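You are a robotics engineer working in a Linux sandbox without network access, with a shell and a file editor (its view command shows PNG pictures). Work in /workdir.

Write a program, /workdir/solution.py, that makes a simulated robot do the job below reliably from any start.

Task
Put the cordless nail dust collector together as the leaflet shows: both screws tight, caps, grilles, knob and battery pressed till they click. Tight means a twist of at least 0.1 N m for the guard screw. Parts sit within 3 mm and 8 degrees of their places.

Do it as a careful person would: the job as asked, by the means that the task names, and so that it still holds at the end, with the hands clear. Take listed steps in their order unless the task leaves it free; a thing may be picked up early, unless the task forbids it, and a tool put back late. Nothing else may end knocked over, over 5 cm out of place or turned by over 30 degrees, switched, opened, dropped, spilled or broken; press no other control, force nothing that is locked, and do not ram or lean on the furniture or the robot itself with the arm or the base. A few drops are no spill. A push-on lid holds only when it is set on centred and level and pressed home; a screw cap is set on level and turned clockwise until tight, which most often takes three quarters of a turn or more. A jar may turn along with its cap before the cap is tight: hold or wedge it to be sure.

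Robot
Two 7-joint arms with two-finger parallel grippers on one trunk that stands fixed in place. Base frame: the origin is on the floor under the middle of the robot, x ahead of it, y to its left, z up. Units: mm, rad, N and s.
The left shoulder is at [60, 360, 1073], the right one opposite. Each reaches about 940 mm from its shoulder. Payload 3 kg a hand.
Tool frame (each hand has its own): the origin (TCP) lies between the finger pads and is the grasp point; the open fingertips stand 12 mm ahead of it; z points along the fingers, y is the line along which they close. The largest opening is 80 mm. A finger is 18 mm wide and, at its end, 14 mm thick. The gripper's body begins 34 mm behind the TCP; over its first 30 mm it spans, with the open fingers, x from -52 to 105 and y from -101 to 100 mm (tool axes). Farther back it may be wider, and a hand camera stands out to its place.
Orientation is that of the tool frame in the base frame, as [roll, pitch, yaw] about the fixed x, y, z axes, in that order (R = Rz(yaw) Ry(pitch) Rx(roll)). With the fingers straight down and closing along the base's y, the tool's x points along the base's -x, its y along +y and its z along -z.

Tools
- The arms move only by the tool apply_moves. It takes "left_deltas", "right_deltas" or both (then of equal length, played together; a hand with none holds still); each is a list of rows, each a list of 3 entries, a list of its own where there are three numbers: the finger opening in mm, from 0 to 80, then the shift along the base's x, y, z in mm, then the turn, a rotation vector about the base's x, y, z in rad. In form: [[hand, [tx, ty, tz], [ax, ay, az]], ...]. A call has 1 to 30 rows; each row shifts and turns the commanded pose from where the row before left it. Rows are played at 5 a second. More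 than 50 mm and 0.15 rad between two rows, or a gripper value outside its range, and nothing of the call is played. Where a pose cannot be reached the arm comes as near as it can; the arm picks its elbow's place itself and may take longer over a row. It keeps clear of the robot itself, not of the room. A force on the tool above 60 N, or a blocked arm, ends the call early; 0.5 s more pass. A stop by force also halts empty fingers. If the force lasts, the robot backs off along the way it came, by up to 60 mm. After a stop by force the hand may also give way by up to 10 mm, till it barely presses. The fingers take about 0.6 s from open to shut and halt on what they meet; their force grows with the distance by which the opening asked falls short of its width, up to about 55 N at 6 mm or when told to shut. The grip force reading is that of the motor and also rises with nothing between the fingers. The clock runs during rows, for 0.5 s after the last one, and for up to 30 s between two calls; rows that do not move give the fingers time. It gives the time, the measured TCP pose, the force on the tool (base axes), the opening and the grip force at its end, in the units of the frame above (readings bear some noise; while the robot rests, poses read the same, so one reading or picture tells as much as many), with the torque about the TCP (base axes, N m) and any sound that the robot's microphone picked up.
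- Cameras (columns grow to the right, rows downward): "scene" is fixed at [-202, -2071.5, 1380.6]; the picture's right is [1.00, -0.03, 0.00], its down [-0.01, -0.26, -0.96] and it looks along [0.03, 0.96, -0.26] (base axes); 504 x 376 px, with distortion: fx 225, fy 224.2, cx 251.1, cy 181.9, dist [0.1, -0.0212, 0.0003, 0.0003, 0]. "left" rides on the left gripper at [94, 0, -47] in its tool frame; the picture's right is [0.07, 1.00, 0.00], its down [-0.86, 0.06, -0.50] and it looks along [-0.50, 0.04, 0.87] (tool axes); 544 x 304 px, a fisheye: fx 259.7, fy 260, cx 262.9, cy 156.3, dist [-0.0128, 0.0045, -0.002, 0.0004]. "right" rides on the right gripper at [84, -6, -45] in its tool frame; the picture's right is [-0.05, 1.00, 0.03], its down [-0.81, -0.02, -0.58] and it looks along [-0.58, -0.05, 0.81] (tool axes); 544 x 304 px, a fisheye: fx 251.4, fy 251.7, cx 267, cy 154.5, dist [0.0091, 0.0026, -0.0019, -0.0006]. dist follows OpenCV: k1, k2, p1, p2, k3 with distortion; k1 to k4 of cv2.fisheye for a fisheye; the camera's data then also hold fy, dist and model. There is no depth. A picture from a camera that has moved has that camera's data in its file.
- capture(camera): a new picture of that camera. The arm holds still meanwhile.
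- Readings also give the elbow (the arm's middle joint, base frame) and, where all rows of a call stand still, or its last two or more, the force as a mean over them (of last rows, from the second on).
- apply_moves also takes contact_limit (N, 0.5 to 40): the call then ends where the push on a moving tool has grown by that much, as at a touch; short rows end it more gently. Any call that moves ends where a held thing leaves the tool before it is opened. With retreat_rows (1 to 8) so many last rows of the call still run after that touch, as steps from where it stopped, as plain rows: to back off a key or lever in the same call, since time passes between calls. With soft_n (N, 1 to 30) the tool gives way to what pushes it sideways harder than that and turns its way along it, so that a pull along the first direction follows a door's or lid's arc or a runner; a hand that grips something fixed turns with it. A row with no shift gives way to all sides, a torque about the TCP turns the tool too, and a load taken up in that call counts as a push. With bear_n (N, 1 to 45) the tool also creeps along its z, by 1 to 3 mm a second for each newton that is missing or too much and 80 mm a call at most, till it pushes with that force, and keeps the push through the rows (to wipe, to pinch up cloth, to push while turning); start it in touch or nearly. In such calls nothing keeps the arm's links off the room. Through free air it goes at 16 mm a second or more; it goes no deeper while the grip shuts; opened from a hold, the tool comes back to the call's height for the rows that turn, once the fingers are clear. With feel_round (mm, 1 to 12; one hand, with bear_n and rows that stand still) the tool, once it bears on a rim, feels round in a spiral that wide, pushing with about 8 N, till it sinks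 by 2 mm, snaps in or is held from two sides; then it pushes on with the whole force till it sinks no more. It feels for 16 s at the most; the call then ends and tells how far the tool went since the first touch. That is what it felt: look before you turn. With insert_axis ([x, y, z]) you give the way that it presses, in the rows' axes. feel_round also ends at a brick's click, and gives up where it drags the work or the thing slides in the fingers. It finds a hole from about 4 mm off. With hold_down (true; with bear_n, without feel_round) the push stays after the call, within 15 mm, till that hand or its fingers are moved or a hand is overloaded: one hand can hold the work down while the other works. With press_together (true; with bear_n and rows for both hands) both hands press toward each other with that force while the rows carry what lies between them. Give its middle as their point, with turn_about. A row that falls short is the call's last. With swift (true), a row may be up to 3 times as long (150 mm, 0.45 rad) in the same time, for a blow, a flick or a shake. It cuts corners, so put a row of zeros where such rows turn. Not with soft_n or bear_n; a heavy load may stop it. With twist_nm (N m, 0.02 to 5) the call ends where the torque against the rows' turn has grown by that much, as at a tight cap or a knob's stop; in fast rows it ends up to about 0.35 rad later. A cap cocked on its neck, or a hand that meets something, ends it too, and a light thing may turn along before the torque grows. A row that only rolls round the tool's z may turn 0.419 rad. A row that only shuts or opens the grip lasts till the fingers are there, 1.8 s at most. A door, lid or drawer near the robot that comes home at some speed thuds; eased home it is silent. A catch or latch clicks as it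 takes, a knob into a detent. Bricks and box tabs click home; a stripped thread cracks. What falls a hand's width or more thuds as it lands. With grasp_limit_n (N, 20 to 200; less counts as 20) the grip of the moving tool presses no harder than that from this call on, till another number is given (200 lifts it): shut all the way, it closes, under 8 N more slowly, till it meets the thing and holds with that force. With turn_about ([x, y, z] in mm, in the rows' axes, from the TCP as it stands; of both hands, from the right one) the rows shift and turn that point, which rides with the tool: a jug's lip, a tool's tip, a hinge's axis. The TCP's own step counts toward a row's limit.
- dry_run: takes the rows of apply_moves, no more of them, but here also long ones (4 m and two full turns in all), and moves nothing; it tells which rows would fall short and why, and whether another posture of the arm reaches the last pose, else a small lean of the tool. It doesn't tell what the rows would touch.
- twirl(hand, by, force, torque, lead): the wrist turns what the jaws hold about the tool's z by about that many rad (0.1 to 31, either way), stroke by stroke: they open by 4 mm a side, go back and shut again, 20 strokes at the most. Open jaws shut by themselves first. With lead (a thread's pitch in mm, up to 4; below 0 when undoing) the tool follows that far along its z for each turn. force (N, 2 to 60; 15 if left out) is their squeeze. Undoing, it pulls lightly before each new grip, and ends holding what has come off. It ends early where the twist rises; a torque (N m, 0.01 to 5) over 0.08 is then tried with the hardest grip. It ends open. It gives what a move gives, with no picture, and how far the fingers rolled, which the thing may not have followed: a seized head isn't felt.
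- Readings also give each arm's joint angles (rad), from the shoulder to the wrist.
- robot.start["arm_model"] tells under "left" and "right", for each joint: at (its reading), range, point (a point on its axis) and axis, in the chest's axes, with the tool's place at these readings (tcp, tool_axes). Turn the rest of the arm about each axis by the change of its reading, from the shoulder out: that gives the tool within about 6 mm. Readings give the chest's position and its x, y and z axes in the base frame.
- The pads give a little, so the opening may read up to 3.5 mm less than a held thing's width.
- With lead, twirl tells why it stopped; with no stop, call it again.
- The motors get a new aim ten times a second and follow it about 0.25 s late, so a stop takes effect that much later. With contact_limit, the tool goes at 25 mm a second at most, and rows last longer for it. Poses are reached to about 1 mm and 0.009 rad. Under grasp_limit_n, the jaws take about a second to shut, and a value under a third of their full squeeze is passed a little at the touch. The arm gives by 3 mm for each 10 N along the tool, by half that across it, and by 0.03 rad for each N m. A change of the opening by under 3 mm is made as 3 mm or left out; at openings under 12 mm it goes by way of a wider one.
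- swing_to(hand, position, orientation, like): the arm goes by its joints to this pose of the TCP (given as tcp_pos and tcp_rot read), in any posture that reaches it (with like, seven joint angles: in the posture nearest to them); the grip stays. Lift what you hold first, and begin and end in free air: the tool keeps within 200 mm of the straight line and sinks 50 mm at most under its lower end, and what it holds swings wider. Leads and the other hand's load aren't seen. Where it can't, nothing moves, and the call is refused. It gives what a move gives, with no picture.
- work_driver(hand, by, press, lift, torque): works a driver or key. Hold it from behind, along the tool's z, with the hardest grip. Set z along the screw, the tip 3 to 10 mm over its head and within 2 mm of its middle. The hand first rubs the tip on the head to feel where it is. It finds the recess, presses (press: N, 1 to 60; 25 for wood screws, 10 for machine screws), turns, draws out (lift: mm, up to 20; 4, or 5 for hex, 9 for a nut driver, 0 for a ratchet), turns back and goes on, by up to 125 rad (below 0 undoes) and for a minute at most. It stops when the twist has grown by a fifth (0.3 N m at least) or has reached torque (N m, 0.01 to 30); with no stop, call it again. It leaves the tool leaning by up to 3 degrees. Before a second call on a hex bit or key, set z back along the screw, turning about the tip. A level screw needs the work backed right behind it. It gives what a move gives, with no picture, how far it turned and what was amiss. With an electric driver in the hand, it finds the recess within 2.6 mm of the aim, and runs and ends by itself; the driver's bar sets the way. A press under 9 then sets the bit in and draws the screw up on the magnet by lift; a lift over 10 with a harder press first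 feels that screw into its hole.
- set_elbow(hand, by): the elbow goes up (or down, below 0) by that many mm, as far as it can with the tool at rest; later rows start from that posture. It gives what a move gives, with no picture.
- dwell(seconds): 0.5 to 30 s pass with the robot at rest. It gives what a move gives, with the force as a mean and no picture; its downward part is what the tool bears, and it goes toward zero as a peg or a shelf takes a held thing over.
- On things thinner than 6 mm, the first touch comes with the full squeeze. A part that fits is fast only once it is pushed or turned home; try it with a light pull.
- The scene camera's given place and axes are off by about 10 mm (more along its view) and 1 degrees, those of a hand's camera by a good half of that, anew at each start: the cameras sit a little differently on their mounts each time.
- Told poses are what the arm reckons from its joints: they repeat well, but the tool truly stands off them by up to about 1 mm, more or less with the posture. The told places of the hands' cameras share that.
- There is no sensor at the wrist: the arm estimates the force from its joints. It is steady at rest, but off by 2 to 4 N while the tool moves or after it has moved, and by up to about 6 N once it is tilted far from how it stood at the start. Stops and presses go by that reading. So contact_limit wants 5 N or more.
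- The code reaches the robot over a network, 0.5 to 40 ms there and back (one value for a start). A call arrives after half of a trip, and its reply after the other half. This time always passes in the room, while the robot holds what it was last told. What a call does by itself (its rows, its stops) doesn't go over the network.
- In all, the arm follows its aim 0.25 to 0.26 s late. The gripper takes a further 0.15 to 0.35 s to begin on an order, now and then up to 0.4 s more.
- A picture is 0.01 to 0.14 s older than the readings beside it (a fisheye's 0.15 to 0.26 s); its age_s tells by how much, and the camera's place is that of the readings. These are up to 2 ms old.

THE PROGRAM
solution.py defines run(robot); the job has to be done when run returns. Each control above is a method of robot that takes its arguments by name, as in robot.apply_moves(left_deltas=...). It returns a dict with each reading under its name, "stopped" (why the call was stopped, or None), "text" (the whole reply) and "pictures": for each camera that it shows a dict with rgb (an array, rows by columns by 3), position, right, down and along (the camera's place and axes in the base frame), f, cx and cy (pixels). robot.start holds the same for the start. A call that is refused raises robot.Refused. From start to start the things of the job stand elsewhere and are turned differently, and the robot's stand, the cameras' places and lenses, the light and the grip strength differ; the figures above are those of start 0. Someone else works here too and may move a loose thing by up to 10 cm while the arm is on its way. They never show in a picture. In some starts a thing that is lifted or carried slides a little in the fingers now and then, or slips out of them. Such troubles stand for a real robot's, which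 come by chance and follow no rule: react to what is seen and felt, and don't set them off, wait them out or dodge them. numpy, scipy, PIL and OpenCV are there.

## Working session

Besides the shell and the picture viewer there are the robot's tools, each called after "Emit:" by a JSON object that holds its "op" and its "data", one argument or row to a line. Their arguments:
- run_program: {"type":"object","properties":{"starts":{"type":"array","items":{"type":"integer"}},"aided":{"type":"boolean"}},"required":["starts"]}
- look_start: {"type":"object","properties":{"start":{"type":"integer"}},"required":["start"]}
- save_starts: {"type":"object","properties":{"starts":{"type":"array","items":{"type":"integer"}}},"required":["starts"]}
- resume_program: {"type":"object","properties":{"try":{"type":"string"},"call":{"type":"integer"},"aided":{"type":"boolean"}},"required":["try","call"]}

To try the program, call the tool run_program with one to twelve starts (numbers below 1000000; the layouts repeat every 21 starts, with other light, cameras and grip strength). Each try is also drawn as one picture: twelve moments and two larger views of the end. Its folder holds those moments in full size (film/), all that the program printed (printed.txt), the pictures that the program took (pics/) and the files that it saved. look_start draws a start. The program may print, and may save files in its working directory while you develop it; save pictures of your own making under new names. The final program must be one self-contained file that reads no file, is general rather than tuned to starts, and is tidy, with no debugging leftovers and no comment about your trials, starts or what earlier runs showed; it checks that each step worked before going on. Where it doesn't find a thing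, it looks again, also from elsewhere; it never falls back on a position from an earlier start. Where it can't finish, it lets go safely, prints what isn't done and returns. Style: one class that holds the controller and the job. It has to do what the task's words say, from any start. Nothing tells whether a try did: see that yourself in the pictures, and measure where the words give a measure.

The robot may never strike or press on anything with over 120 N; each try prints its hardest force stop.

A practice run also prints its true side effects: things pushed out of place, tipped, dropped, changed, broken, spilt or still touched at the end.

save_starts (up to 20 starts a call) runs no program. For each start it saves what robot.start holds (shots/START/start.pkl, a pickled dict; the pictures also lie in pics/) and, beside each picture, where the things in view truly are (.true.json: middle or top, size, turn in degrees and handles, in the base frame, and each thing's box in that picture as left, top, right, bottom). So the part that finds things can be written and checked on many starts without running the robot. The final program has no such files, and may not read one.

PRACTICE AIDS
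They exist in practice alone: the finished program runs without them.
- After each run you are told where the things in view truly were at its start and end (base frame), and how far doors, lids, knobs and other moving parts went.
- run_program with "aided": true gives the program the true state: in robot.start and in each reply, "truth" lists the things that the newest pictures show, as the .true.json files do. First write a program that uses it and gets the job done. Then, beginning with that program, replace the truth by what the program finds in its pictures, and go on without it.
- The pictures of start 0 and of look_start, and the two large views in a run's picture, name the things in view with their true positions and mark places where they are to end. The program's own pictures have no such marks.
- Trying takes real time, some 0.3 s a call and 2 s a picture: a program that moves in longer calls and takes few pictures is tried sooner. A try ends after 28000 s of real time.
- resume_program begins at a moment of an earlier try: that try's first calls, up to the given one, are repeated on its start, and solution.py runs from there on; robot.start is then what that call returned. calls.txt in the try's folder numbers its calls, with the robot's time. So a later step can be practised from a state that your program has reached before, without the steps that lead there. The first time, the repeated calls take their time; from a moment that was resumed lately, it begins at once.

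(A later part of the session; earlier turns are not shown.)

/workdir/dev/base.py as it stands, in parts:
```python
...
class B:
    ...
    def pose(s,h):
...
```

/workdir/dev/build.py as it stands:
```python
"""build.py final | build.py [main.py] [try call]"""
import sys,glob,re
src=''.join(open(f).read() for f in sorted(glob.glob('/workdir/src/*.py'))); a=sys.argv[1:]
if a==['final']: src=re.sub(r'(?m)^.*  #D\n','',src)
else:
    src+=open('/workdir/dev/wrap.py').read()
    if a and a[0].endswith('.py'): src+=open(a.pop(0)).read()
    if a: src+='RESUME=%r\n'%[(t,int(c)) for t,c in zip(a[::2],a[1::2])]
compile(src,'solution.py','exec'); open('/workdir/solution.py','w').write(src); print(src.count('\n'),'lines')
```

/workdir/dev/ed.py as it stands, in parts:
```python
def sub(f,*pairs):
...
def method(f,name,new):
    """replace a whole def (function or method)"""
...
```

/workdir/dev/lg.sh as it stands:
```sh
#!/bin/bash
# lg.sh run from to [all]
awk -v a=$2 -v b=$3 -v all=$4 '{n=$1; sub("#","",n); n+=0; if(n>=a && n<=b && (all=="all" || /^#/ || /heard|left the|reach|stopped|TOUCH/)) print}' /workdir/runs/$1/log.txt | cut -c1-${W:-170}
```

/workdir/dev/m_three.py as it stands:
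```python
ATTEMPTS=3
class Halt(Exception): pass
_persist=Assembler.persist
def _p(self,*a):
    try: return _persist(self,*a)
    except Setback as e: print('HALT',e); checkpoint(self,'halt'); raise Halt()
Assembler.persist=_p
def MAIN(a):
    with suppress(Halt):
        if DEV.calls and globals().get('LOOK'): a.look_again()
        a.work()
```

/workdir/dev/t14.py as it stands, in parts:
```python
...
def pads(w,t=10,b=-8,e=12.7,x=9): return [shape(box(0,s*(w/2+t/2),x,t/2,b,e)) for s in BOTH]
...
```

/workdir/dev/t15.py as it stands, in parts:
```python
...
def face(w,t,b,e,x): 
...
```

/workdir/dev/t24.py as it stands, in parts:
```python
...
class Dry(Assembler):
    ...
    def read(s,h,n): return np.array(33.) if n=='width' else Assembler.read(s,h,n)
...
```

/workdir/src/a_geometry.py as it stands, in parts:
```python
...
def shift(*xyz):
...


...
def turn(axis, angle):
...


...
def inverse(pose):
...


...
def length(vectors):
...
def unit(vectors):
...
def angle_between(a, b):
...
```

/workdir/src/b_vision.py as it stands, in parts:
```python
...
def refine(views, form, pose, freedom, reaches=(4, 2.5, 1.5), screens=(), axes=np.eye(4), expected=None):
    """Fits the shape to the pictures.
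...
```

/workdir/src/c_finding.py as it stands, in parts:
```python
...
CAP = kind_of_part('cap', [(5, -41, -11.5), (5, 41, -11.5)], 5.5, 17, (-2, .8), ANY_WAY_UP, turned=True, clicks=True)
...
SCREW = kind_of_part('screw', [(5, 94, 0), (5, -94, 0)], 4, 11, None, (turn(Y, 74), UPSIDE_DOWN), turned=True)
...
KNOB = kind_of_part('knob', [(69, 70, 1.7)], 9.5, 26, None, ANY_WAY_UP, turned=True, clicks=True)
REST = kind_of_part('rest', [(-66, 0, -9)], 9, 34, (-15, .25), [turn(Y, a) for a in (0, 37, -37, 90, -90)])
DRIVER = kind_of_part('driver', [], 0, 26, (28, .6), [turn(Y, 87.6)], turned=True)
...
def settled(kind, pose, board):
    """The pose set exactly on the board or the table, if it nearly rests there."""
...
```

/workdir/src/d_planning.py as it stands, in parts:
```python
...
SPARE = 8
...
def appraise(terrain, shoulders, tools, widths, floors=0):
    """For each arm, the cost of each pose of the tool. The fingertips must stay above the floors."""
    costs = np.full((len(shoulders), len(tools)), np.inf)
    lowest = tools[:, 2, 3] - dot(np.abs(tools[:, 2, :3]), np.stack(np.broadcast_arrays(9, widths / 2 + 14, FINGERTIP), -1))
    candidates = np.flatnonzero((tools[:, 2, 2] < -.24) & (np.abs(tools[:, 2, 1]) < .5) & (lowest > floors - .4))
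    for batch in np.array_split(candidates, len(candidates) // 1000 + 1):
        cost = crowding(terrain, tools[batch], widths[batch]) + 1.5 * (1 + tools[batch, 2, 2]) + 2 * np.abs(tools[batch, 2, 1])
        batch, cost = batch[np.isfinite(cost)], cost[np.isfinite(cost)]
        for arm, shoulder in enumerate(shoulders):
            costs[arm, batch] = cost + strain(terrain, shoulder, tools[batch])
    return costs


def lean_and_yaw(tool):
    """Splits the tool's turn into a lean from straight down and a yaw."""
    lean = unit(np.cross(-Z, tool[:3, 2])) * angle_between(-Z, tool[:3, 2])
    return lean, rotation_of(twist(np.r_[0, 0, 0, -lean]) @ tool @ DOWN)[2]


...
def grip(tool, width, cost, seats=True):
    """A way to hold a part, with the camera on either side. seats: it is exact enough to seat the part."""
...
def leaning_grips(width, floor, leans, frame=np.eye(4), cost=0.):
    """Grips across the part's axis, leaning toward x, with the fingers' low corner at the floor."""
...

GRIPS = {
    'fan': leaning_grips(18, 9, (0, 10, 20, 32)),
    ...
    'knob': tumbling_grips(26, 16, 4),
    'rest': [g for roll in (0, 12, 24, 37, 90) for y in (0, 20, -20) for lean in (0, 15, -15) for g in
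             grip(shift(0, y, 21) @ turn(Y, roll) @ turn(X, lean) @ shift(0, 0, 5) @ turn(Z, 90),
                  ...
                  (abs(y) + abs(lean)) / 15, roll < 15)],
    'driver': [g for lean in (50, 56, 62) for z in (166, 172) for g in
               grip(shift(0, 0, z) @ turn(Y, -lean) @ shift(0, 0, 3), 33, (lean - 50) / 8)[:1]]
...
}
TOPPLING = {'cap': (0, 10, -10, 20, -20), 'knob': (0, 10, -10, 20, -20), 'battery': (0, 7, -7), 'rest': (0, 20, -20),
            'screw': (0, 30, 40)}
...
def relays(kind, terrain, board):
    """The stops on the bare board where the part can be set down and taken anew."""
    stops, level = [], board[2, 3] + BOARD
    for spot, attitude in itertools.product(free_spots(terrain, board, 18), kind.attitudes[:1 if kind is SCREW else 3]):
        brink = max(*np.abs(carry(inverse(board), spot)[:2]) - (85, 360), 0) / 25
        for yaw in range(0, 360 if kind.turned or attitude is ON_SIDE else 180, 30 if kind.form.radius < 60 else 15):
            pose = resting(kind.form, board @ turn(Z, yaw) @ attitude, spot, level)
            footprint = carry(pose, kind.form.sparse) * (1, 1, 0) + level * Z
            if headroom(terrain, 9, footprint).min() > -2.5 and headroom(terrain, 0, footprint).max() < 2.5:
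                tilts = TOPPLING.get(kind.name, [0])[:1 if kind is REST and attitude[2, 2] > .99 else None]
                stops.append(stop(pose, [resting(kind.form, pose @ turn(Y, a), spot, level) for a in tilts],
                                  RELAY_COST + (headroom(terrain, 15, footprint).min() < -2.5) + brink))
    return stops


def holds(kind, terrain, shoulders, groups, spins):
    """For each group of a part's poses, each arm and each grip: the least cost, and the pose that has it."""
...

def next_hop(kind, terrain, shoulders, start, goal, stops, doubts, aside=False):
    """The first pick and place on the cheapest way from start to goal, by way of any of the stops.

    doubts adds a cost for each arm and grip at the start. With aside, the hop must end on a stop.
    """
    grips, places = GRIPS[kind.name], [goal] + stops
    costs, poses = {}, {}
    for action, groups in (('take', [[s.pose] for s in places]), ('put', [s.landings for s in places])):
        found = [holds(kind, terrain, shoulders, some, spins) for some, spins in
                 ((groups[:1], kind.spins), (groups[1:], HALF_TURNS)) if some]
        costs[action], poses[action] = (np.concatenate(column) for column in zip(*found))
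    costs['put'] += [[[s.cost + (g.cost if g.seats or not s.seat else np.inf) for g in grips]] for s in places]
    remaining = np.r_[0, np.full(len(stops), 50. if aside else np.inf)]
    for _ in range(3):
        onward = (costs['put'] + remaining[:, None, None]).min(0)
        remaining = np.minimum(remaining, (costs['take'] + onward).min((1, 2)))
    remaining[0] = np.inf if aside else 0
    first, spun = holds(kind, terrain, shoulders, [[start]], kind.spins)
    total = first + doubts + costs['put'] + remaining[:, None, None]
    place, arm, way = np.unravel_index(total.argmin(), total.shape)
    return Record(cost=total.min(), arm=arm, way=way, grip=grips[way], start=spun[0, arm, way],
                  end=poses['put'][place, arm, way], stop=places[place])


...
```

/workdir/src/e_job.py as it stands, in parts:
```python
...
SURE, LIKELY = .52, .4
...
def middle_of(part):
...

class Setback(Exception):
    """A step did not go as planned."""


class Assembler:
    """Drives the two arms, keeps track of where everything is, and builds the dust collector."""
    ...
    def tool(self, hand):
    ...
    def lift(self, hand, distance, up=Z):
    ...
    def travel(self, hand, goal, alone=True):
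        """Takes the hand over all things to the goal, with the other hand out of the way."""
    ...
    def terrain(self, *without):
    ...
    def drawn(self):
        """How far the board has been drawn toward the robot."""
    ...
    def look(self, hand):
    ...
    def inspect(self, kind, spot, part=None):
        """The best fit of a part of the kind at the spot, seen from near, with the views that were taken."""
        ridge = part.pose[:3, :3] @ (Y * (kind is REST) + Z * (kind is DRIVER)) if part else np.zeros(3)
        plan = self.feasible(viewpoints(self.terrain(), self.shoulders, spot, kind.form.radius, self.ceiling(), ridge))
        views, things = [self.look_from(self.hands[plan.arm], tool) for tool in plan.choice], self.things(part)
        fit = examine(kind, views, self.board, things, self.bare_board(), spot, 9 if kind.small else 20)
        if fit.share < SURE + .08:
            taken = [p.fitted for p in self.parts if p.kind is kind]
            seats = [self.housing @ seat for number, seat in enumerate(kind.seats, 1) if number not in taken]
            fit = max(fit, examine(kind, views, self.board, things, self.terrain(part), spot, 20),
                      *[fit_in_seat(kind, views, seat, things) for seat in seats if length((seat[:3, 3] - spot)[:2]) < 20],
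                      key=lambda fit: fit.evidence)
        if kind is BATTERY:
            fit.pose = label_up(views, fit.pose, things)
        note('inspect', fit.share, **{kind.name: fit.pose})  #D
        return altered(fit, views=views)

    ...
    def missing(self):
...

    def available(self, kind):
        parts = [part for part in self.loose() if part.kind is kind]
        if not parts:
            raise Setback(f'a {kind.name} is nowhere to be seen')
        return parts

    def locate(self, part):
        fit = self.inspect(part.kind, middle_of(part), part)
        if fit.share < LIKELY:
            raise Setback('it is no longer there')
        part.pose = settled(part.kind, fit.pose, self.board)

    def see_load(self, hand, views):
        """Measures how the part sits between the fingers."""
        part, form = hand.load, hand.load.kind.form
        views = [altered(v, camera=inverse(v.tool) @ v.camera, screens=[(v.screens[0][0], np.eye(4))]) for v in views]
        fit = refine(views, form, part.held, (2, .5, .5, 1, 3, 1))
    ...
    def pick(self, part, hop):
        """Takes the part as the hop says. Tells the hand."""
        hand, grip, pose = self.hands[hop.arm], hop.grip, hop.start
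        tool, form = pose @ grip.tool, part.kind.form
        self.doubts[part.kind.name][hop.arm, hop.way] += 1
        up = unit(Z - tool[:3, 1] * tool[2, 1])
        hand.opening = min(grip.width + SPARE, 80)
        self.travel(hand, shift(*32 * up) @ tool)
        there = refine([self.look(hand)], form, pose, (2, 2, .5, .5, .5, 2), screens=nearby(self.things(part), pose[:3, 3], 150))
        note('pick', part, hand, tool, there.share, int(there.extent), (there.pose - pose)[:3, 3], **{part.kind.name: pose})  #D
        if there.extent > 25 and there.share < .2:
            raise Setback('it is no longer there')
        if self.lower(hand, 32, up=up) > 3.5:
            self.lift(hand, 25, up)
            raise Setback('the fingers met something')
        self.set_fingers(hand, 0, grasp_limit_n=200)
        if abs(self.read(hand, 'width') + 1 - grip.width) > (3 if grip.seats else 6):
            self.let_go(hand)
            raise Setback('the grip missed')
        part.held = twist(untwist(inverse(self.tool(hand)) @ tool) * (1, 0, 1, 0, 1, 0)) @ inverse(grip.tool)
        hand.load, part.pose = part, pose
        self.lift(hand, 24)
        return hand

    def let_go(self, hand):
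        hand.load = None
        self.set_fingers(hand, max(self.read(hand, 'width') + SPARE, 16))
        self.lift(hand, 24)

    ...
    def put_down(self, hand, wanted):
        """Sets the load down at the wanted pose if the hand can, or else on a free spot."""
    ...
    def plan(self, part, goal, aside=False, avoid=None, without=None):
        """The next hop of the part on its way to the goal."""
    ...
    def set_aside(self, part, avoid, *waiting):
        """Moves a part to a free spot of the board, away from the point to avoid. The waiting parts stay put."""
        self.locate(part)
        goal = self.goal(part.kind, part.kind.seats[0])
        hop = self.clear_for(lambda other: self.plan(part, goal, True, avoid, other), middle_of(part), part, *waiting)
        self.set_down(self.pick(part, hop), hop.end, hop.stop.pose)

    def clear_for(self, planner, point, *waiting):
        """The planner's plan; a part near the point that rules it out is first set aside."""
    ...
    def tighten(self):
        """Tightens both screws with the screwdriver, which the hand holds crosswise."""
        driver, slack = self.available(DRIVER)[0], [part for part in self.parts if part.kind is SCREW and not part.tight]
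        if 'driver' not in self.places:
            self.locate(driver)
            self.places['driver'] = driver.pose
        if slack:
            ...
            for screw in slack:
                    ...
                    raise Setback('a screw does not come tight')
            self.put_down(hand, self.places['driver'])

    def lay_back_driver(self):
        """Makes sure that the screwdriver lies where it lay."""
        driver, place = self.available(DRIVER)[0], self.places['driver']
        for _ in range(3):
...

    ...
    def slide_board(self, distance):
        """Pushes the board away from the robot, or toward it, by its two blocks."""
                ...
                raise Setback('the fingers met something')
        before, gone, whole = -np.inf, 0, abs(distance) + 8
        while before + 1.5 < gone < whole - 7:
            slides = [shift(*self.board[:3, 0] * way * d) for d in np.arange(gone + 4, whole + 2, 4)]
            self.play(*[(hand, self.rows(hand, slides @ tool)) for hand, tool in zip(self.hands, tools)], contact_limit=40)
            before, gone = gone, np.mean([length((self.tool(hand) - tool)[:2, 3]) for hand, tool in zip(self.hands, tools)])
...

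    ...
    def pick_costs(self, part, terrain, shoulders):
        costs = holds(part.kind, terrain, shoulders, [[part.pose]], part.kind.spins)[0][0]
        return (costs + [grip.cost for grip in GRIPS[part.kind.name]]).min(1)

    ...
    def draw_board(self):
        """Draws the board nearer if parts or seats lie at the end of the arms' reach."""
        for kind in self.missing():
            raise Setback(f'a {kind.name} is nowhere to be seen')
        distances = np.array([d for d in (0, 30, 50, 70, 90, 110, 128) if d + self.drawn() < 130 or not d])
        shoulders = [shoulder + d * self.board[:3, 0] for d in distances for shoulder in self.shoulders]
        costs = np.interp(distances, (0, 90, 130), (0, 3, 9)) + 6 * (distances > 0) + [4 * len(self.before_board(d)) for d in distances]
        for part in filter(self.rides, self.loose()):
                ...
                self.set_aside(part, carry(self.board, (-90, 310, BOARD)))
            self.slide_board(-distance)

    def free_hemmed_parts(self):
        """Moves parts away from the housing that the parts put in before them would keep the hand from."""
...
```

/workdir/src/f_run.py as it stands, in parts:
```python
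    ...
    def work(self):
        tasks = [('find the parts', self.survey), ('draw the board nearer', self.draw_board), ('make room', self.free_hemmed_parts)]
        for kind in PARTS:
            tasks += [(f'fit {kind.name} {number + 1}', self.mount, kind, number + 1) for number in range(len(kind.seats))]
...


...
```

```bash
cd /workdir && cat > /tmp/e.py <<'E'
exec(open('/workdir/dev/ed.py').read())
s=open('src/d_planning.py').read()
i=s.index("    'rest': [g for roll"); j=s.index("    'driver': [g for lean")
s=s[:i]+"""    'rest': edge_grips(0, 34, 0, 18) + edge_grips(0, 34, 0, 10) + edge_grips(0, 34, 8, 9) + edge_grips(0, 34, 16, 8)
    + edge_grips(0, 34, 26, 7) + edge_grips(90, 24, 0, 18) + edge_grips(90, 24, 20, 9),
"""+s[j:]
open('src/d_planning.py','w').write(s)
sub('d',"GRIPS = {",'''def edge_grips(roll, breadth, skew, depth):
    """Grips across the wrist rest's top or side, skewed about one edge of that face."""
    width = (breadth + depth * np.sin(np.radians(skew))) / np.cos(np.radians(skew))
    frame = shift(0, 0, 21) @ turn(Y, roll) @ shift(breadth / 2, 0, 29 - breadth / 2) @ turn(Y, -skew)
    return [g for y in (0, 20, -20) for yaw, leans in ((90, (0, 15)), (-90, [15])) for g in leaning_grips(
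        width, -depth, leans, frame @ shift(-width / 2, y, 0) @ turn(Z, yaw), (abs(y) + 18 - depth) / 15 + (skew / 14) ** 2)]


GRIPS = {''',"'rest': (0, 20, -20)","'rest': (0, 12, -12)")
sub('c',"(0, 37, -37, 90, -90)","(0, 34, -34, 90, -90)")
sub('d',"def lean_and_yaw(tool):",'''def way_out(tool):
    """The most upward direction that runs along the fingers' pads."""
    return unit(Z - tool[:3, 1] * tool[2, 1])


def lean_and_yaw(tool):''')
sub('e',"up = unit(Z - tool[:3, 1] * tool[2, 1])","up = way_out(tool)","(3 if grip.seats else 6)","(4 if grip.seats else 6)",
"""SPARE, 16))
        self.lift(hand, 24)""","""SPARE, 16))
        self.lift(hand, 24, way_out(hand.aim))""")
E
python3 /tmp/e.py; cat > dev/m_only.py <<'E'
exec(open('/workdir/dev/m_three.py').read())
_w=Assembler.work_through
def _wt(self,tasks): return _w(self,[t for t in tasks if any(k in t[0] for k in ONLY+['find the','hand away'])])
Assembler.work_through=_wt
ONLY=['rest']
E
python3 dev/t24.py 038_start0:779 7 16
```

```text
038_start0:779 4s resR15(20,24)>
7 16s resL13(29,30)> [-70] scrR12(0,0)> d1 d1 batR11(0,0)> batR7(45,38)> [69]
16 26s capR15(44,26)> [-110] resL5(2,0)> capR9(46,24)> scrR9(0,0)> scrR13(0,0)> d1 d1 griR7(28,42) batR7(20,63)> [110]
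```

```bash
cd /workdir && cat > /tmp/e.py <<'E'
exec(open('/workdir/dev/ed.py').read())
sub('e',"""        ridge = part.pose[:3, :3] @ (Y * (kind is REST) + Z * (kind is DRIVER)) if part else np.zeros(3)
""","""        ridge = ridge_of(part) if part else np.zeros(3)
""","class Setback(",'''def ridge_of(part):
    """The line that a part has to be seen from both sides of, or zero."""
    if part.kind in (CAP, KNOB):
        return np.cross(Z, part.pose[:3, 2])
    return part.pose[:3, :3] @ (Y * (part.kind is REST) + Z * (part.kind is DRIVER))


class Setback(''',
"""            self.locate(part)
            hop = self.clear_for(lambda other: self.plan(part, goal, without""","""            self.locate(part)
            if np.isinf(self.pick_costs(part, self.terrain(*self.parts), self.shoulders)).all() and self.draw_board():
                raise Setback('it lay out of reach')
            hop = self.clear_for(lambda other: self.plan(part, goal, without""",
"self.places['driver'] = driver.pose","self.places['driver'] = inverse(self.board) @ driver.pose",
"self.put_down(hand, self.places['driver'])","self.put_down(hand, self.board @ self.places['driver'])",
"self.available(DRIVER)[0], self.places['driver']","self.available(DRIVER)[0], self.board @ self.places['driver']",
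'''        """Draws the board nearer if parts or seats lie at the end of the arms' reach."""
        for kind in self.missing():
            raise Setback(f'a {kind.name} is nowhere to be seen')
        distances = np.array([d for d in (0, 30, 50, 70, 90, 110, 128) if d + self.drawn() < 130 or not d])
        shoulders = [shoulder + d * self.board[:3, 0] for d in distances for shoulder in self.shoulders]
''','''        """Draws the board nearer if parts or seats lie at the end of the arms' reach. Tells how far."""
        distances = np.array([d for d in (0, 18, 30, 50, 70, 90, 110, 128) if d + self.drawn() < 130 or not d])
        shoulders = [shoulder + (d - 6) * self.board[:3, 0] for d in distances for shoulder in self.shoulders]
''',"""            self.slide_board(-distance)
""","""            self.slide_board(-distance)
        return distance
""","""    def free_hemmed_parts(self):""","""    def free_hemmed_parts(self):""",
"""    def available(self, kind):""",'''    def count_parts(self):
        for kind in self.missing():
            raise Setback(f'a {kind.name} is nowhere to be seen')

    def available(self, kind):''',
"""        tasks = [('find the parts', self.survey), ('draw the board nearer', self.draw_board), ('make room', self.free_hemmed_parts)]
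""","""        tasks = [('find the housing', self.survey), ('find the parts', self.count_parts),
                 ('draw the board nearer', self.draw_board), ('make room', self.free_hemmed_parts)]
""",
"""        before, gone, whole = -np.inf, 0, abs(distance) + 8
        while before + 1.5 < gone < whole - 7:
            slides = [shift(*self.board[:3, 0] * way * d) for d in np.arange(gone + 4, whole + 2, 4)]
""","""        before, gone, whole = -np.inf, 0, abs(distance) + 10
        while before + 1.5 < gone < whole - 7:
            slides = [shift(*self.board[:3, 0] * way * d) for d in np.arange(whole, gone + 1, -4)[::-1]]
""")
method('e','locate','''    def locate(self, part):
        """Measures where the part lies; a second time if it turns out to lie another way."""
        for _ in range(2):
            fit, ridge = self.inspect(part.kind, middle_of(part), part), ridge_of(part)
            if fit.share < LIKELY:
                raise Setback('it is no longer there')
            part.pose = settled(part.kind, fit.pose, self.board)
            if abs(ridge_of(part) @ ridge) > length(ridge_of(part)) - .4:
                break
''')
E
python3 /tmp/e.py; grep -n "slid" runs/038_start20/log.txt | head -3; cat src/b_vision.py | sed -n 95,215p
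```

```text
108:#100 slid -85.97
212:#177   slid? 0.50 0.57 [-4.5  0.   1.9 -0.2  8.3  0.2]
216:#179   slid? 0.26 0.32 [ 0.7 -0.1 -0.7 -0.  -6.   0. ]


def nearest_edges(view, pixels, normals, reach):
    """For each sample, how far along its normal the picture has an edge, and how clear that edge is."""
    steps = spread(reach + 1, .5)
    line = pixels[:, None] + normals[:, None] * steps[:, None]
    sideways = normals[:, None, ::-1] * (-.7, .7)
    profile = sum(sample(view.image, line + k * sideways, cv2.INTER_CUBIC) for k in (-1, 0, 1)) / 3
    slope = length(profile[:, 2:] - profile[:, :-2])
    before, here, after, steps = slope[:, :-2], slope[:, 1:-1], slope[:, 2:], steps[2:-2]
    merit = np.sqrt(here) * (here >= before) * (here >= after) * np.exp(-.7 * (steps / reach) ** 2)
    best = np.arange(len(pixels)), merit.argmax(1)
    offset = steps[best[1]] + .25 * (before - after)[best] / ((before - 2 * here + after)[best] - 1e-6)
    contrast = here[best] * 8 / np.sqrt(np.abs(profile.mean((1, 2))) + 8)
    found = merit[best] > 0
    return offset * found, np.clip((contrast - 2.5) / 8, 0, 1) * found


def match_edges(views, form, pose, reach, screens=()):
    matches = []
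    for view in views:
        place, normals = outline(view, form, pose, screens)
        if len(place):
            pixels = project(view, carry(pose, place))
            offset, weight = nearest_edges(view, pixels, normals, reach)
            matches.append(Record(view=view, place=place, normals=normals, offset=offset, weight=weight,
                                  pixels=pixels + normals * offset[:, None]))
    return matches


def misfit(match, pose, camera=None):
    return dot(project(match.view, carry(pose, match.place), camera) - match.pixels, match.normals) * match.weight


def agreement(view, pixels, normals):
    """From -1 to 1: how well the picture's edges at the pixels run as the normals ask."""
    doubled = np.stack([normals[:, 0] ** 2 - normals[:, 1] ** 2, 2 * normals[:, 0] * normals[:, 1]], -1)
    return dot(sample(view.grain, pixels), doubled)


def merits(view, form, pose, shifts, screens):
    """How well the picture suits the shape at each shift of the pose. Shiny metal also shows by its glints."""
    place, normals = outline(view, form, pose, screens)
    if not len(place):
        return np.zeros(len(shifts))
    points = carry(pose, place)
    pixels = project(view, points)
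    slopes = np.stack([project(view, points + axis) - pixels for axis in np.eye(3)])
    merit = (agreement(view, pixels + np.tensordot(shifts, slopes, 1), normals) - .2).sum(1)
    if form.shiny:
        inside = np.argwhere(cover(view, [(form, pose)]))[::2, ::-1]
        merit += 225 * sample(view.glint, inside + (shifts @ slopes.mean(1))[:, None]).mean(1)
    return merit


def sweep(views, form, poses, shifts, keep, screens=()):
    """Tries every pose at every shift and gives the few that suit the pictures best."""
    ranking = []
    for pose in poses:
        merit = sum(merits(view, form, pose, shifts, screens) for view in views)
        ranking.append((merit.max(), shift(*shifts[merit.argmax()]) @ pose))
    return [pose for _, pose in sorted(ranking, key=lambda entry: -entry[0])[:keep]]


def fit_edges(views, form, posed, change, freedom, reaches, screens):
    for reach in reaches:
        matches = match_edges(views, form, posed(change), reach, screens)

        def errors(values):
            return np.concatenate([np.zeros(0)] + [misfit(m, posed(values)) for m in matches])

        for _ in range(3):
            error = errors(change)
            slopes = np.stack([(errors(change + step) - error) / .01 for step in np.eye(6) * .01], 1)
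            trust, prior = 1 / (.35 + (2.5 * error / reach) ** 2), 1 / freedom ** 2
            change = change - np.linalg.solve(slopes.T * trust @ slopes + np.diag(prior),
                                              slopes.T * trust @ error + prior * change)
    support = extent = 0
    for m in match_edges(views, form, posed(change), 2, screens):
        room = 1 / np.exp(-cdist(m.pixels, m.pixels, 'sqeuclidean') / 3).sum(1)
        support += room @ (np.exp(-m.offset ** 2 / 1.5) * np.sqrt(m.weight) * (agreement(m.view, m.pixels, m.normals) > .25))
        extent += room.sum()
    return Record(pose=posed(change), extent=extent, share=support / (extent + 3), evidence=support - .3 * extent)


def fit_glints(views, form, posed, change, freedom, screens):
    """Fits a screw. On its head it fills fewer pixels, which flatters its glints, so that counts for less."""
    moves = lattice(*[spread(f, .4) if f > .9 else [0] for f in freedom[:3]], [0], [0], [0])
    shifts = moves[:, :3] @ [(posed(step) - posed(0 * step))[:3, 3] for step in np.eye(6)[:3]]
    fits = []
    for turned in lattice([0], [0], [0], *[spread(1.5 * f, 4) for f in freedom[3:]]) + change:
        merit = sum(merits(view, form, posed(turned), shifts, screens) for view in views) - 2 * length((turned + moves) / freedom) ** 2
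        fits.append((merit.max(), posed(turned + moves[merit.argmax()])))
    merit, pose = max(fits, key=lambda fit: fit[0])
    counts = [len(outline(view, form, pose, screens)[0]) for view in views]
    return Record(pose=pose, extent=sum(counts), share=merit / 100 / max(np.count_nonzero(counts), 1),
                  evidence=merit * (1 + .14 * min(pose[2, 2], 0)))


def refine(views, form, pose, freedom, reaches=(4, 2.5, 1.5), screens=(), axes=np.eye(4), expected=None):
    """Fits the shape to the pictures.

    freedom says how far the pose is likely to stand off the expected one, along and about the axes.
    The result holds the pose, the extent of its visible edges, the share of them that the pictures
    bear out, and the evidence for it.
    """
    expected, freedom = pose if expected is None else expected, np.array(freedom, float)
    pivot = axes.copy()
    pivot[:3, 3] = carry(expected, form.middle)
    rest = inverse(pivot) @ expected
    change = untwist(inverse(pivot) @ pose @ inverse(rest))

    def posed(values):
        return pivot @ twist(values) @ rest

    if form.shiny:
        return fit_glints(views, form, posed, change, freedom, screens)
    return fit_edges(views, form, posed, change, freedom, reaches, screens)


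def best_fit(views, form, poses, freedom, **options):Traceback (most recent call last):
  File "/tmp/e.py", line 2, in <module>
    sub('e',"""        ridge = part.pose[:3, :3] @ (Y * (kind is REST) + Z * (kind is DRIVER)) if part else np.zeros(3)
    ~~~^^^^^^^^^^^^^^^^^^^^^^^^^^^^^^^^^^^^^^^^^^^^^^^^^^^^^^^^^^^^^^^^^^^^^^^^^^^^^^^^^^^^^^^^^^^^^^^^^^^^^^^^^^^^^^^^
    ""","""        ridge = ridge_of(part) if part else np.zeros(3)
    ^^^^^^^^^^^^^^^^^^^^^^^^^^^^^^^^^^^^^^^^^^^^^^^^^^^^^^^^^^^^^^
    ...<42 lines>...
                slides = [shift(*self.board[:3, 0] * way * d) for d in np.arange(whole, gone + 1, -4)[::-1]]
                ^^^^^^^^^^^^^^^^^^^^^^^^^^^^^^^^^^^^^^^^^^^^^^^^^^^^^^^^^^^^^^^^^^^^^^^^^^^^^^^^^^^^^^^^^^^^
    """)
    ^^^^
  File "<string>", line 4, in sub
AssertionError: (0, "        tasks = [('find the parts', self.survey), ('draw the board nearer', self")
```

```bash
cd /workdir && cat dev/ed.py; python3 - <<'E'
s=open('/tmp/e.py').read()
i=s.index('"""        tasks = [(\'find the parts\''); j=s.index('"""        before, gone, whole')
t=s[i:j]; s=s[:i]+s[j:]+"\nsub('f',"+t+")\n"
open('/tmp/e.py','w').write(s)
E
python3 /tmp/e.py; grep -n "ridge_of" src/e_job.py; python3 dev/build.py dev/m_three.py 038_start0 779
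```

```text
def sub(f,*pairs):
    p='/workdir/src/'+{'a':'a_geometry','b':'b_vision','c':'c_finding','d':'d_planning','e':'e_job','f':'f_run'}[f]+'.py'; s=open(p).read()
    for a,b in zip(pairs[::2],pairs[1::2]):
        assert s.count(a)==1,(s.count(a),a[:80]); s=s.replace(a,b)
    open(p,'w').write(s)
def method(f,name,new):
    """replace a whole def (function or method)"""
    import re
    p='/workdir/src/'+{'a':'a_geometry','b':'b_vision','c':'c_finding','d':'d_planning','e':'e_job','f':'f_run'}[f]+'.py'; s=open(p).read()
    m=re.search(r'(?m)^( *)def %s\(.*\n((\1 +.*\n)|\n(?=\n*\1 +\S))*'%name,s); assert m,name
    open(p,'w').write(s[:m.start()]+new.lstrip('\n')+s[m.end():] if new else s[:m.start()]+s[m.end():].lstrip('\n'))
18:def ridge_of(part):
280:        ridge = ridge_of(part) if part else np.zeros(3)
355:            fit, ridge = self.inspect(part.kind, middle_of(part), part), ridge_of(part)
359:            if abs(ridge_of(part) @ ridge) > length(ridge_of(part)) - .4:
1953 lines
```

Emit:
{"op": "resume_program", "data": {
  "try": "038_start0",
  "call": 779,
  "aided": true
}}

```text
start 0: the program ran to its end; ended at 1702 s after 127 calls; force stops 0; side effects: the hand isn't clear of dx rest; picture: runs/039_start0/film.png
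truly, at the start (base frame, mm): fan guard middle [845.0, 91.0, 743.0], turned -101.0 degrees; fan wheel middle [699.0, 218.0, 740.0], turned 81.0 degrees; filter cartridge middle [785.0, -404.0, 741.0], turned -28.0 degrees; fan wheel middle [740.0, 46.0, 740.0], turned 20.0 degrees; filter cartridge middle [693.0, -510.0, 741.0], turned 131.0 degrees; wrist rest middle [561.0, 174.0, 736.0], turned -99.0 degrees; hub cap middle [604.0, 52.0, 736.0], turned 11.0 degrees; filter grille middle [790.0, -662.0, 735.0], turned -99.0 degrees; hub cap middle [590.0, -63.0, 736.0], turned 50.0 degrees; guard screw middle [776.0, -599.0, 735.0], turned -29.0 degrees; filter grille middle [694.0, -634.0, 736.0], turned -125.0 degrees; speed knob middle [760.0, -548.0, 739.0], turned 26.0 degrees; battery pack middle [573.0, -247.0, 741.0], turned 74.0 degrees; cross screwdriver middle [589.0, -491.0, 746.0], turned -94.0 degrees; dust collector housing middle [730.0, -210.0, 757.0], turned -94.0 degrees; dust collector board middle [725.0, -210.0, 733.0], turned -94.0 degrees
truly, at the end (base frame, mm): fan guard middle [730.0, -212.0, 785.0], turned 85.0 degrees; filter cartridge middle [727.0, -253.0, 787.0], turned 85.0 degrees; filter cartridge middle [734.0, -171.0, 787.0], turned -94.0 degrees; wrist rest middle [667.0, -565.0, 748.0], turned -64.0 degrees; filter grille middle [727.0, -253.0, 795.0], turned -94.0 degrees; guard screw middle [737.0, -118.0, 773.0], turned 60.0 degrees; filter grille middle [734.0, -171.0, 795.0], turned -94.0 degrees; speed knob middle [799.0, -147.0, 782.0], turned 52.0 degrees; battery pack middle [791.0, -257.0, 772.0], turned -95.0 degrees; cross screwdriver middle [591.0, -492.0, 746.0], turned -96.0 degrees; dust collector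 housing middle [725.0, -212.0, 757.0], turned -94.0 degrees; dust collector board middle [725.0, -210.0, 733.0], turned -94.0 degrees
HALT the grip missed
sim 1702 real 2980 cpu 108 calls 906
```

```bash
cd /workdir; W=170 dev/lg.sh 039_start0 779 835 all
```

```text
#779 resumed ('038_start0', 779)
#779 ===== find the housing
  780 r n12 t1344/2426 [ 559.6 -130.7 1057.8] F [-0.  1. -0.] M0.04 w79.7/0 
#781 overview 0.60 [ 725.4 -212.1  772.4]
  782 r n10 t1348/2434 [ 544.3 -348.8 1022. ] F [ 1. -1.  0.] M0.03 w79.7/0 
  784 r n10 t1351/2437 [ 601.8 -563.8  926.8] F [ 3. -1.  1.] M0.06 w79.7/0 
  786 r n10 t1354/2440 [ 621.3 -313.9  907.6] F [-1. -2.  1.] M-0.08 w79.7/0 
  788 r n18 t1358/2444 [ 721.5 -265.5  902.2] F [ 0.  2. -1.] M0.00 w79.7/0 
  790 r n16 t1362/2448 [ 797.6 -328.1  902.5] F [-1. -1. -1.] M-0.07 w79.7/0 
  792 r n10 t1364/2451 [ 764.3 -576.2  918. ] F [-1.  1.  0.] M-0.09 w79.7/0 
#793 calibrated right housing@[ 725. -212.  759.] err[-0.   0.3  1.7] t0/0
  794 r n12 t1373/2463 [ 656.6 -296.8  806. ] F [ 0. -1.  0.] M-0.01 w0.0/42 
  795 r n4 t1374/2465 [ 656.6 -296.9  789.5] F [-2. -1.  2.] M0.01 w0.0/42 conta=8 
  796 r n8 t1376/2471 [ 656.6 -296.8  784.8] F [-0. -3.  1.] M0.04 w0.0/42 conta=6 TOUCH8
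#796 felt right housing@[ 725. -212.  757.] err[0.  0.3 0.4] t0/0
  797 r n27 t1387/2497 [ 499.8 -469.8 1080.2] F [ 0. -1.  0.] M0.10 w0.0/42 
  798 l n17 t1391/2501 [ 566.7  -49.  1022.6] F [ 0.  1. -2.] M0.04 w80.0/0 
  800 l n10 t1394/2504 [657.  155.  927.5] F [ 0.  0. -0.] M-0.07 w80.0/0 
  802 l n10 t1396/2507 [637.3 -94.6 907.1] F [ 1.  1. -2.] M0.08 w80.0/0 
  804 l n18 t1401/2511 [ 666.  -109.3  903. ] F [ 0.  1. -1.] M-0.02 w80.0/0 
  806 l n16 t1405/2515 [772.1 -81.  902.5] F [-0. -2. -1.] M0.05 w80.0/0 
  808 l n10 t1407/2518 [819.4 142.7 918. ] F [ 1. -0. -1.] M-0.15 w80.0/0 
#809 calibrated left housing@[ 725. -212.  757.] err[0.2 0.1 0.1] t0/0
  810 l n12 t1416/2530 [ 669.7 -117.5  804.4] F [ 1. -0. -0.] M0.02 w0.0/42 
  811 l n4 t1417/2532 [ 669.9 -117.5  787.8] F [ 0. -0. -1.] M0.18 w0.0/42 conta=8 
  812 l n8 t1419/2538 [ 670.3 -117.5  784.8] F [ 0. -0. -0.] M0.00 w0.0/42 conta=6 TOUCH7
#812 felt left housing@[ 725. -212.  757.] err[0.2 0.2 0.4] t0/0
#812 leaflet [172.9   1.2 -50. ]
#812 find driver 0.72 0.72 0 driver@[ 591. -490.  743.] err[-0.4  2.3 -2.6] t87/0
#812 find rest 0.78 0.78 0.45 rest@[561. 174. 736.] err[-0.3  0.3 -0.1] t88/90
#812 ===== fit rest 1
  813 l n15 t1446/2642 [653.6 107.6 845.9] F [ 0. -0. -1.] M-0.01 w79.5/0 
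  815 l n9 t1448/2645 [451.1 143.9 845.9] F [ 1.  0. -1.] M-0.10 w79.5/0 
#816 inspect 0.65 rest@[560. 174. 735.] err[-0.8 -0.1 -1.1] t85/90
#816 plan rest 14.15 right 108 [  36. -332.  -39.] <[553. 175. 751.] [ -3. -20.] 81> <[ 742. -543.  762.] [ 10. -22.] -64>
  817 l n19 t1461/2666 [ 499.7  469.7 1080.3] F [ 1.  0. -1.] M0.14 w79.5/0 
  818 r n21 t1466/2670 [541.8 177.3 780.7] F [-2. -1.  0.] M-0.03 w37.0/0 
#819 pick rest right <[553. 175. 751.] [ -3. -20.] 81> 0.79 69 [ 0.9  0.5 -0.3] rest@[560. 174. 736.] err[-0.8 -0.1 -0.1] t90/90
  820 r n7 t1468/2673 [552.9 175.5 750.9] F [-2. -1. -1.] M0.00 w37.0/0 conta=8 
  821 r n2 t1470/2675 [553.2 176.  753.4] F [-1. -0.  6.] M0.07 w23.7/56 grasp=200 
  822 r n2 t1471/2677 [553.1 175.8 753.4] F [-2. -1.  1.] M0.02 w31.7/0 
  823 r n2 t1472/2678 [544.4 176.3 772.9] F [ 0. -2.  0.] M-0.08 w31.7/0 
#823 SETBACK the grip missed
  824 r n24 t1478/2682 [ 603.1 -563.9  927.6] F [-0. -2.  1.] M-0.09 w79.5/0 
  826 r n10 t1480/2685 [ 621.3 -314.2  908. ] F [-2.  1.  1.] M0.05 w79.5/0 
  828 r n18 t1484/2689 [ 721.  -264.8  902.9] F [-0. -1.  0.] M-0.10 w79.5/0 
  830 r n16 t1488/2693 [ 797.9 -327.8  902.7] F [-2. -0.  0.] M-0.02 w79.5/0 
  832 r n10 t1491/2696 [ 765.5 -575.7  917.8] F [-2. -2. -2.] M-0.01 w79.5/0 
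  834 r n28 t1497/2702 [ 499.8 -469.8 1080. ] F [ 0. -1. -1.] M0.05 w79.5/0 
  835 l n14 t1500/2705 [655.6 154.2 927.3] F [ 0.  0. -1.] M0.07 w79.5/0 
```

```bash
cd /workdir && W=170 dev/lg.sh 039_start0 845 906 all | grep -v "w79\.\|w80"
```

```text
#848 inspect 0.71 rest@[561. 175. 735.] err[ 0.1  0.2 -1.1] t93/90
#848 plan rest 14.74 right 109 [ -24. -350.  -39.] <[554. 176. 751.] [ -2. -20.] -95> <[ 675. -561.  762.] [-10.  22.] -64>
  850 r n30 t1557/2782 [531.7  11.3 857.5] F [-1. -1.  0.] M-0.08 w37.3/0 
  851 r n13 t1560/2785 [542.7 176.8 781. ] F [-1. -2. -0.] M0.06 w37.3/0 
#852 pick rest right <[554. 176. 751.] [ -2. -20.] -95> 0.70 68 [-0.7 -1.4 -1.1] rest@[561. 175. 736.] err[ 0.1  0.2 -0.1] t90/90
  853 r n7 t1562/2788 [554.1 176.3 750.7] F [-2. -1. -2.] M0.14 w37.3/0 conta=8 
  854 r n2 t1564/2790 [554.1 177.2 754.9] F [-2. -1.  4.] M-0.07 w24.3/55 grasp=200 
  855 r n3 t1565/2792 [554.2 175.1 775.2] F [-2. -1. -2.] M-0.09 w24.3/55 
  856 r n30 t1572/2802 [ 711.6 -165.3  859. ] F [ 1.  1. -1.] M-0.03 w24.3/55 
  857 r n25 t1577/2809 [ 675.4 -559.   793.2] F [-1. -1.  1.] M-0.07 w24.3/55 
  858 r n5 t1579/2811 [ 675.7 -558.8  769.3] F [0. 0. 1.] M0.06 w24.3/55 conta=8 
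  859 r n4 t1580/2814 [ 676.1 -558.8  767.2] F [-1. -0.  6.] M0.03 w24.3/54 conta=6 
  860 r n2 t1582/2819 [ 676.1 -558.8  767.3] F [ 1. -1.  1.] M0.02 w32.3/0 
  861 r n2 t1583/2822 [ 684.5 -554.8  786.9] F [ 1. -0.  1.] M0.02 w32.3/0 
#866 inspect 0.79 rest@[ 662. -566.  748.] err[0.2 0.3 0.5] t93/90
#866 plan rest 14.96 right 112 [ 29. 243. -39.] <[ 656. -570.  765.] [ 22. -11.] -62> <[777.  35. 764.] [ 17. -22.] 158>
  867 r n30 t1607/2850 [ 646.3 -575.   795.8] F [-1. -1.  1.] M-0.06 w37.3/0 
  868 r n1 t1608/2850 [ 646.2 -575.   794.9] F [-2. -2.  2.] M-0.09 w37.3/0 
#869 pick rest right <[ 656. -570.  765.] [ 22. -11.] -62> 0.84 72 [-0.1 -0.6 -1. ] rest@[ 662. -566.  748.] err[ 0.2  0.3 -0.1] t90/90
  870 r n7 t1610/2853 [ 656.4 -570.5  765. ] F [-2.  0. -0.] M-0.09 w37.3/0 conta=8 
  871 r n2 t1611/2856 [ 656.9 -571.5  769.6] F [-2. -1.  8.] M-0.02 w23.7/55 grasp=200 
  872 r n2 t1613/2862 [ 656.9 -571.4  769.8] F [-0. -1.  1.] M-0.01 w31.7/0 
  873 r n2 t1614/2864 [ 648.7 -573.9  786.9] F [-2. -1. -1.] M-0.02 w31.7/0 
#873 SETBACK the grip missed
#894 housing 5 0.71 [-0.   0.  -0.1  0.   0.   0. ] housing@[ 725. -212.  757.] err[0.2 0.4 0.2] t0/0
#894 board board@[ 725. -210.  733.] err[-0.  -0.3 -0.1] t0/0
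#894 find driver 0.72 0.76 0.26 driver@[ 591. -488.  743.] err[-0.3  4.1 -2.8] t87/0
#894 find rest 0.76 0.76 0.40 rest@[ 669. -564.  747.] err[-0.3  0.4 -0.7] t90/90
#899 inspect 0.71 rest@[ 662. -569.  748.] err[-7.  -4.6 -0.1] t86/90
#899 plan rest 14.89 right 110 [ -24. -350.  -39.] <[ 670. -566.  765.] [ 5. 24.] -65> <[ 675. -559.  764.] [-24.  14.] 119>
  900 r n30 t1696/2965 [ 679.9 -561.2  794.8] F [-0. -1.  1.] M-0.05 w37.1/0 
  901 r n1 t1696/2966 [ 679.7 -561.2  794.8] F [-0. -2.  0.] M-0.08 w37.1/0 
#902 pick rest right <[ 670. -566.  765.] [ 5. 24.] -65> 0.64 75 [-0.7  0.5 -0.6] rest@[ 662. -569.  748.] err[-7.  -4.6 -0.1] t90/90
  903 r n7 t1698/2969 [ 669.5 -566.5  765. ] F [-1. -1.  3.] M-0.07 w37.1/0 conta=8 
  904 r n2 t1700/2973 [ 671.9 -565.1  769.7] F [ 0.  1. 12.] M-0.09 w23.7/55 grasp=200 
  905 r n2 t1702/2978 [ 671.8 -565.4  770.1] F [ 0. -2.  2.] M-0.07 w31.8/0 
  906 r n2 t1702/2980 [ 677.1 -562.5  787.6] F [ 1. -2.  1.] M-0.07 w31.7/0 
#906 SETBACK the grip missed
#906 ===== halt
```

```bash
cd /workdir && cat > /tmp/e.py <<'E'
exec(open('/workdir/dev/ed.py').read())
s=open('src/d_planning.py').read()
i=s.index("    'rest': edge_grips"); j=s.index("    'driver': [g for lean")
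s=s[:i]+"""    'rest': [g for roll, width in ((0, 34), (90, 24)) for depth in (18, 10) for y in (0, 20, -20)
             for yaw, leans in ((90, (0, 15)), (-90, [15])) for g in
             leaning_grips(width, 29 - width / 2 - depth, leans, shift(0, y, 21) @ turn(Y, roll) @ turn(Z, yaw), (abs(y) + 18 - depth) / 15)],
"""+s[j:]
open('src/d_planning.py','w').write(s)
method('d','edge_grips','')
sub('d',"'rest': (0, 12, -12)","'rest': (0, 15, -15)","(np.abs(tools[:, 2, 1]) < .5)","(np.abs(tools[:, 2, 1]) < .67)",
"[:1 if kind is SCREW else 3]","[:1 if kind is SCREW else None]",
"def next_hop(",'''def picks(kind, terrain, shoulders, pose):
    """For each arm and each grip: the least cost of taking the part, and its pose once the fingers have shut.

    The shutting fingers can roll the wrist rest a little.
    """
    rolls = (0, 10, -10, 20, -20) if kind is REST and pose[2, 2] < .99 else [0]
    costs, poses = holds(kind, terrain, shoulders, [[pose @ shift(0, 0, 21) @ turn(Y, a) @ shift(0, 0, -21) for a in rolls]], kind.spins)
    return costs[0], poses[0]


def next_hop(''',"first, spun = holds(kind, terrain, shoulders, [[start]], kind.spins)","first, spun = picks(kind, terrain, shoulders, start)","spun[0, arm, way]","spun[arm, way]")
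sub('e',"""        costs = holds(part.kind, terrain, shoulders, [[part.pose]], part.kind.spins)[0][0]
        return (costs +""","""        return (picks(part.kind, terrain, shoulders, part.pose)[0] +""",
"hand.opening = min(grip.width + SPARE, 80)\n        self.travel(hand, shift(*32","hand.opening = min(grip.width + SPARE + angle_between(pose[:3, 2], part.pose[:3, 2]) / 3, 80)\n        self.travel(hand, shift(*32",
"there = refine([self.look(hand)], form, pose,","there = refine([self.look(hand)], form, part.pose,","(there.pose - pose)[:3, 3]","(there.pose - part.pose)[:3, 3]")
E
python3 /tmp/e.py;  python3 dev/t24.py 038_start0:779 7 16; sed -i "s/ONLY=\['rest'\]/ONLY=['rest']/" dev/m_only.py; python3 dev/build.py dev/m_only.py
```

```text
Stopped because no hand can get at it. Not done: fit rest 1
038_start0:779 4s FAIL:rest:no hand
7 23s resR8(28,0)> [-70] scrR12(0,0)> d1 d1 filR4(0,0)> batL11(0,0)> batR7(45,45)> [69]
16 32s capR15(44,26)> [-128] resL5(2,0)> capR8(46,24)> scrR9(0,0)> scrR12(0,0)> d1 d1 griR7(28,42) batR7(32,58)> [128]
1948 lines
```

Emit:
{"op": "run_program", "data": {
  "starts": [0,9],
  "aided": true
}}

```text
start 0: the program ran to its end; ended at 345 s after 116 calls; force stops 0; side effects: none; picture: runs/040_start0/film.png
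truly, at the start (base frame, mm): fan guard middle [845.0, 91.0, 743.0], turned -101.0 degrees; fan wheel middle [699.0, 218.0, 740.0], turned 81.0 degrees; filter cartridge middle [785.0, -404.0, 741.0], turned -28.0 degrees; fan wheel middle [740.0, 46.0, 740.0], turned 20.0 degrees; filter cartridge middle [693.0, -510.0, 741.0], turned 131.0 degrees; wrist rest middle [561.0, 174.0, 736.0], turned -99.0 degrees; hub cap middle [604.0, 52.0, 736.0], turned 11.0 degrees; filter grille middle [790.0, -662.0, 735.0], turned -99.0 degrees; hub cap middle [590.0, -63.0, 736.0], turned 50.0 degrees; guard screw middle [776.0, -599.0, 735.0], turned -29.0 degrees; filter grille middle [694.0, -634.0, 736.0], turned -125.0 degrees; speed knob middle [760.0, -548.0, 739.0], turned 26.0 degrees; battery pack middle [573.0, -247.0, 741.0], turned 74.0 degrees; cross screwdriver middle [589.0, -491.0, 746.0], turned -94.0 degrees; dust collector housing middle [730.0, -210.0, 757.0], turned -94.0 degrees; dust collector board middle [725.0, -210.0, 733.0], turned -94.0 degrees
truly, at the end (base frame, mm): fan guard middle [845.0, 91.0, 743.0], turned -101.0 degrees; fan wheel middle [699.0, 218.0, 740.0], turned 81.0 degrees; filter cartridge middle [785.0, -404.0, 741.0], turned -28.0 degrees; fan wheel middle [740.0, 46.0, 740.0], turned 20.0 degrees; filter cartridge middle [693.0, -510.0, 741.0], turned 131.0 degrees; wrist rest middle [561.0, 174.0, 736.0], turned -99.0 degrees; hub cap middle [604.0, 52.0, 736.0], turned 11.0 degrees; filter grille middle [790.0, -662.0, 735.0], turned -99.0 degrees; hub cap middle [590.0, -63.0, 736.0], turned 50.0 degrees; filter grille middle [694.0, -634.0, 736.0], turned -125.0 degrees; speed knob middle [760.0, -548.0, 739.0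], turned 26.0 degrees; battery pack middle [573.0, -247.0, 741.0], turned 74.0 degrees; cross screwdriver middle [589.0, -491.0, 746.0], turned -94.0 degrees
HALT no hand can get at it
sim 345 real 638 cpu 195 calls 116

start 9: the program ran to its end; ended at 190 s after 77 calls; force stops 0; side effects: none; picture: runs/040_start9/film.png
truly, at the start (base frame, mm): fan guard middle [807.0, 122.0, 743.0], turned -90.0 degrees; fan wheel middle [703.0, 270.0, 740.0], turned 74.0 degrees; filter cartridge middle [859.0, -461.0, 741.0], turned 149.0 degrees; fan wheel middle [691.0, 91.0, 740.0], turned 136.0 degrees; filter cartridge middle [733.0, -447.0, 741.0], turned -17.0 degrees; wrist rest middle [569.0, 173.0, 747.0], turned 71.0 degrees; hub cap middle [646.0, 43.0, 736.0], turned 74.0 degrees; filter grille middle [820.0, -599.0, 737.0], turned 34.0 degrees; hub cap middle [592.0, 37.0, 736.0], turned 137.0 degrees; guard screw middle [683.0, -453.0, 735.0], turned -56.0 degrees; filter grille middle [714.0, -605.0, 736.0], turned 126.0 degrees; speed knob middle [596.0, -138.0, 739.0], turned -24.0 degrees; battery pack middle [586.0, -262.0, 741.0], turned 177.0 degrees; cross screwdriver middle [597.0, -449.0, 747.0], turned -91.0 degrees; dust collector housing middle [719.0, -161.0, 758.0], turned -91.0 degrees; dust collector board middle [714.0, -161.0, 733.0], turned -91.0 degrees
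truly, at the end (base frame, mm): fan guard middle [807.0, 122.0, 743.0], turned -90.0 degrees; fan wheel middle [703.0, 270.0, 740.0], turned 74.0 degrees; filter cartridge middle [859.0, -461.0, 741.0], turned 149.0 degrees; fan wheel middle [691.0, 91.0, 740.0], turned 136.0 degrees; filter cartridge middle [733.0, -447.0, 741.0], turned -17.0 degrees; wrist rest middle [653.0, -160.0, 781.0], turned 89.0 degrees; hub cap middle [646.0, 43.0, 736.0], turned 74.0 degrees; filter grille middle [820.0, -599.0, 737.0], turned 34.0 degrees; hub cap middle [592.0, 37.0, 736.0], turned 137.0 degrees; filter grille middle [714.0, -606.0, 736.0], turned 125.0 degrees; speed knob middle [596.0, -138.0, 739.0], turned -24.0 degrees; battery pack middle [586.0, -262.0, 741.0], turned 177.0 degrees; cross screwdriver middle [597.0, -449.0, 747.0], turned -91.0 degrees
sim 190 real 335 cpu 69 calls 77
```

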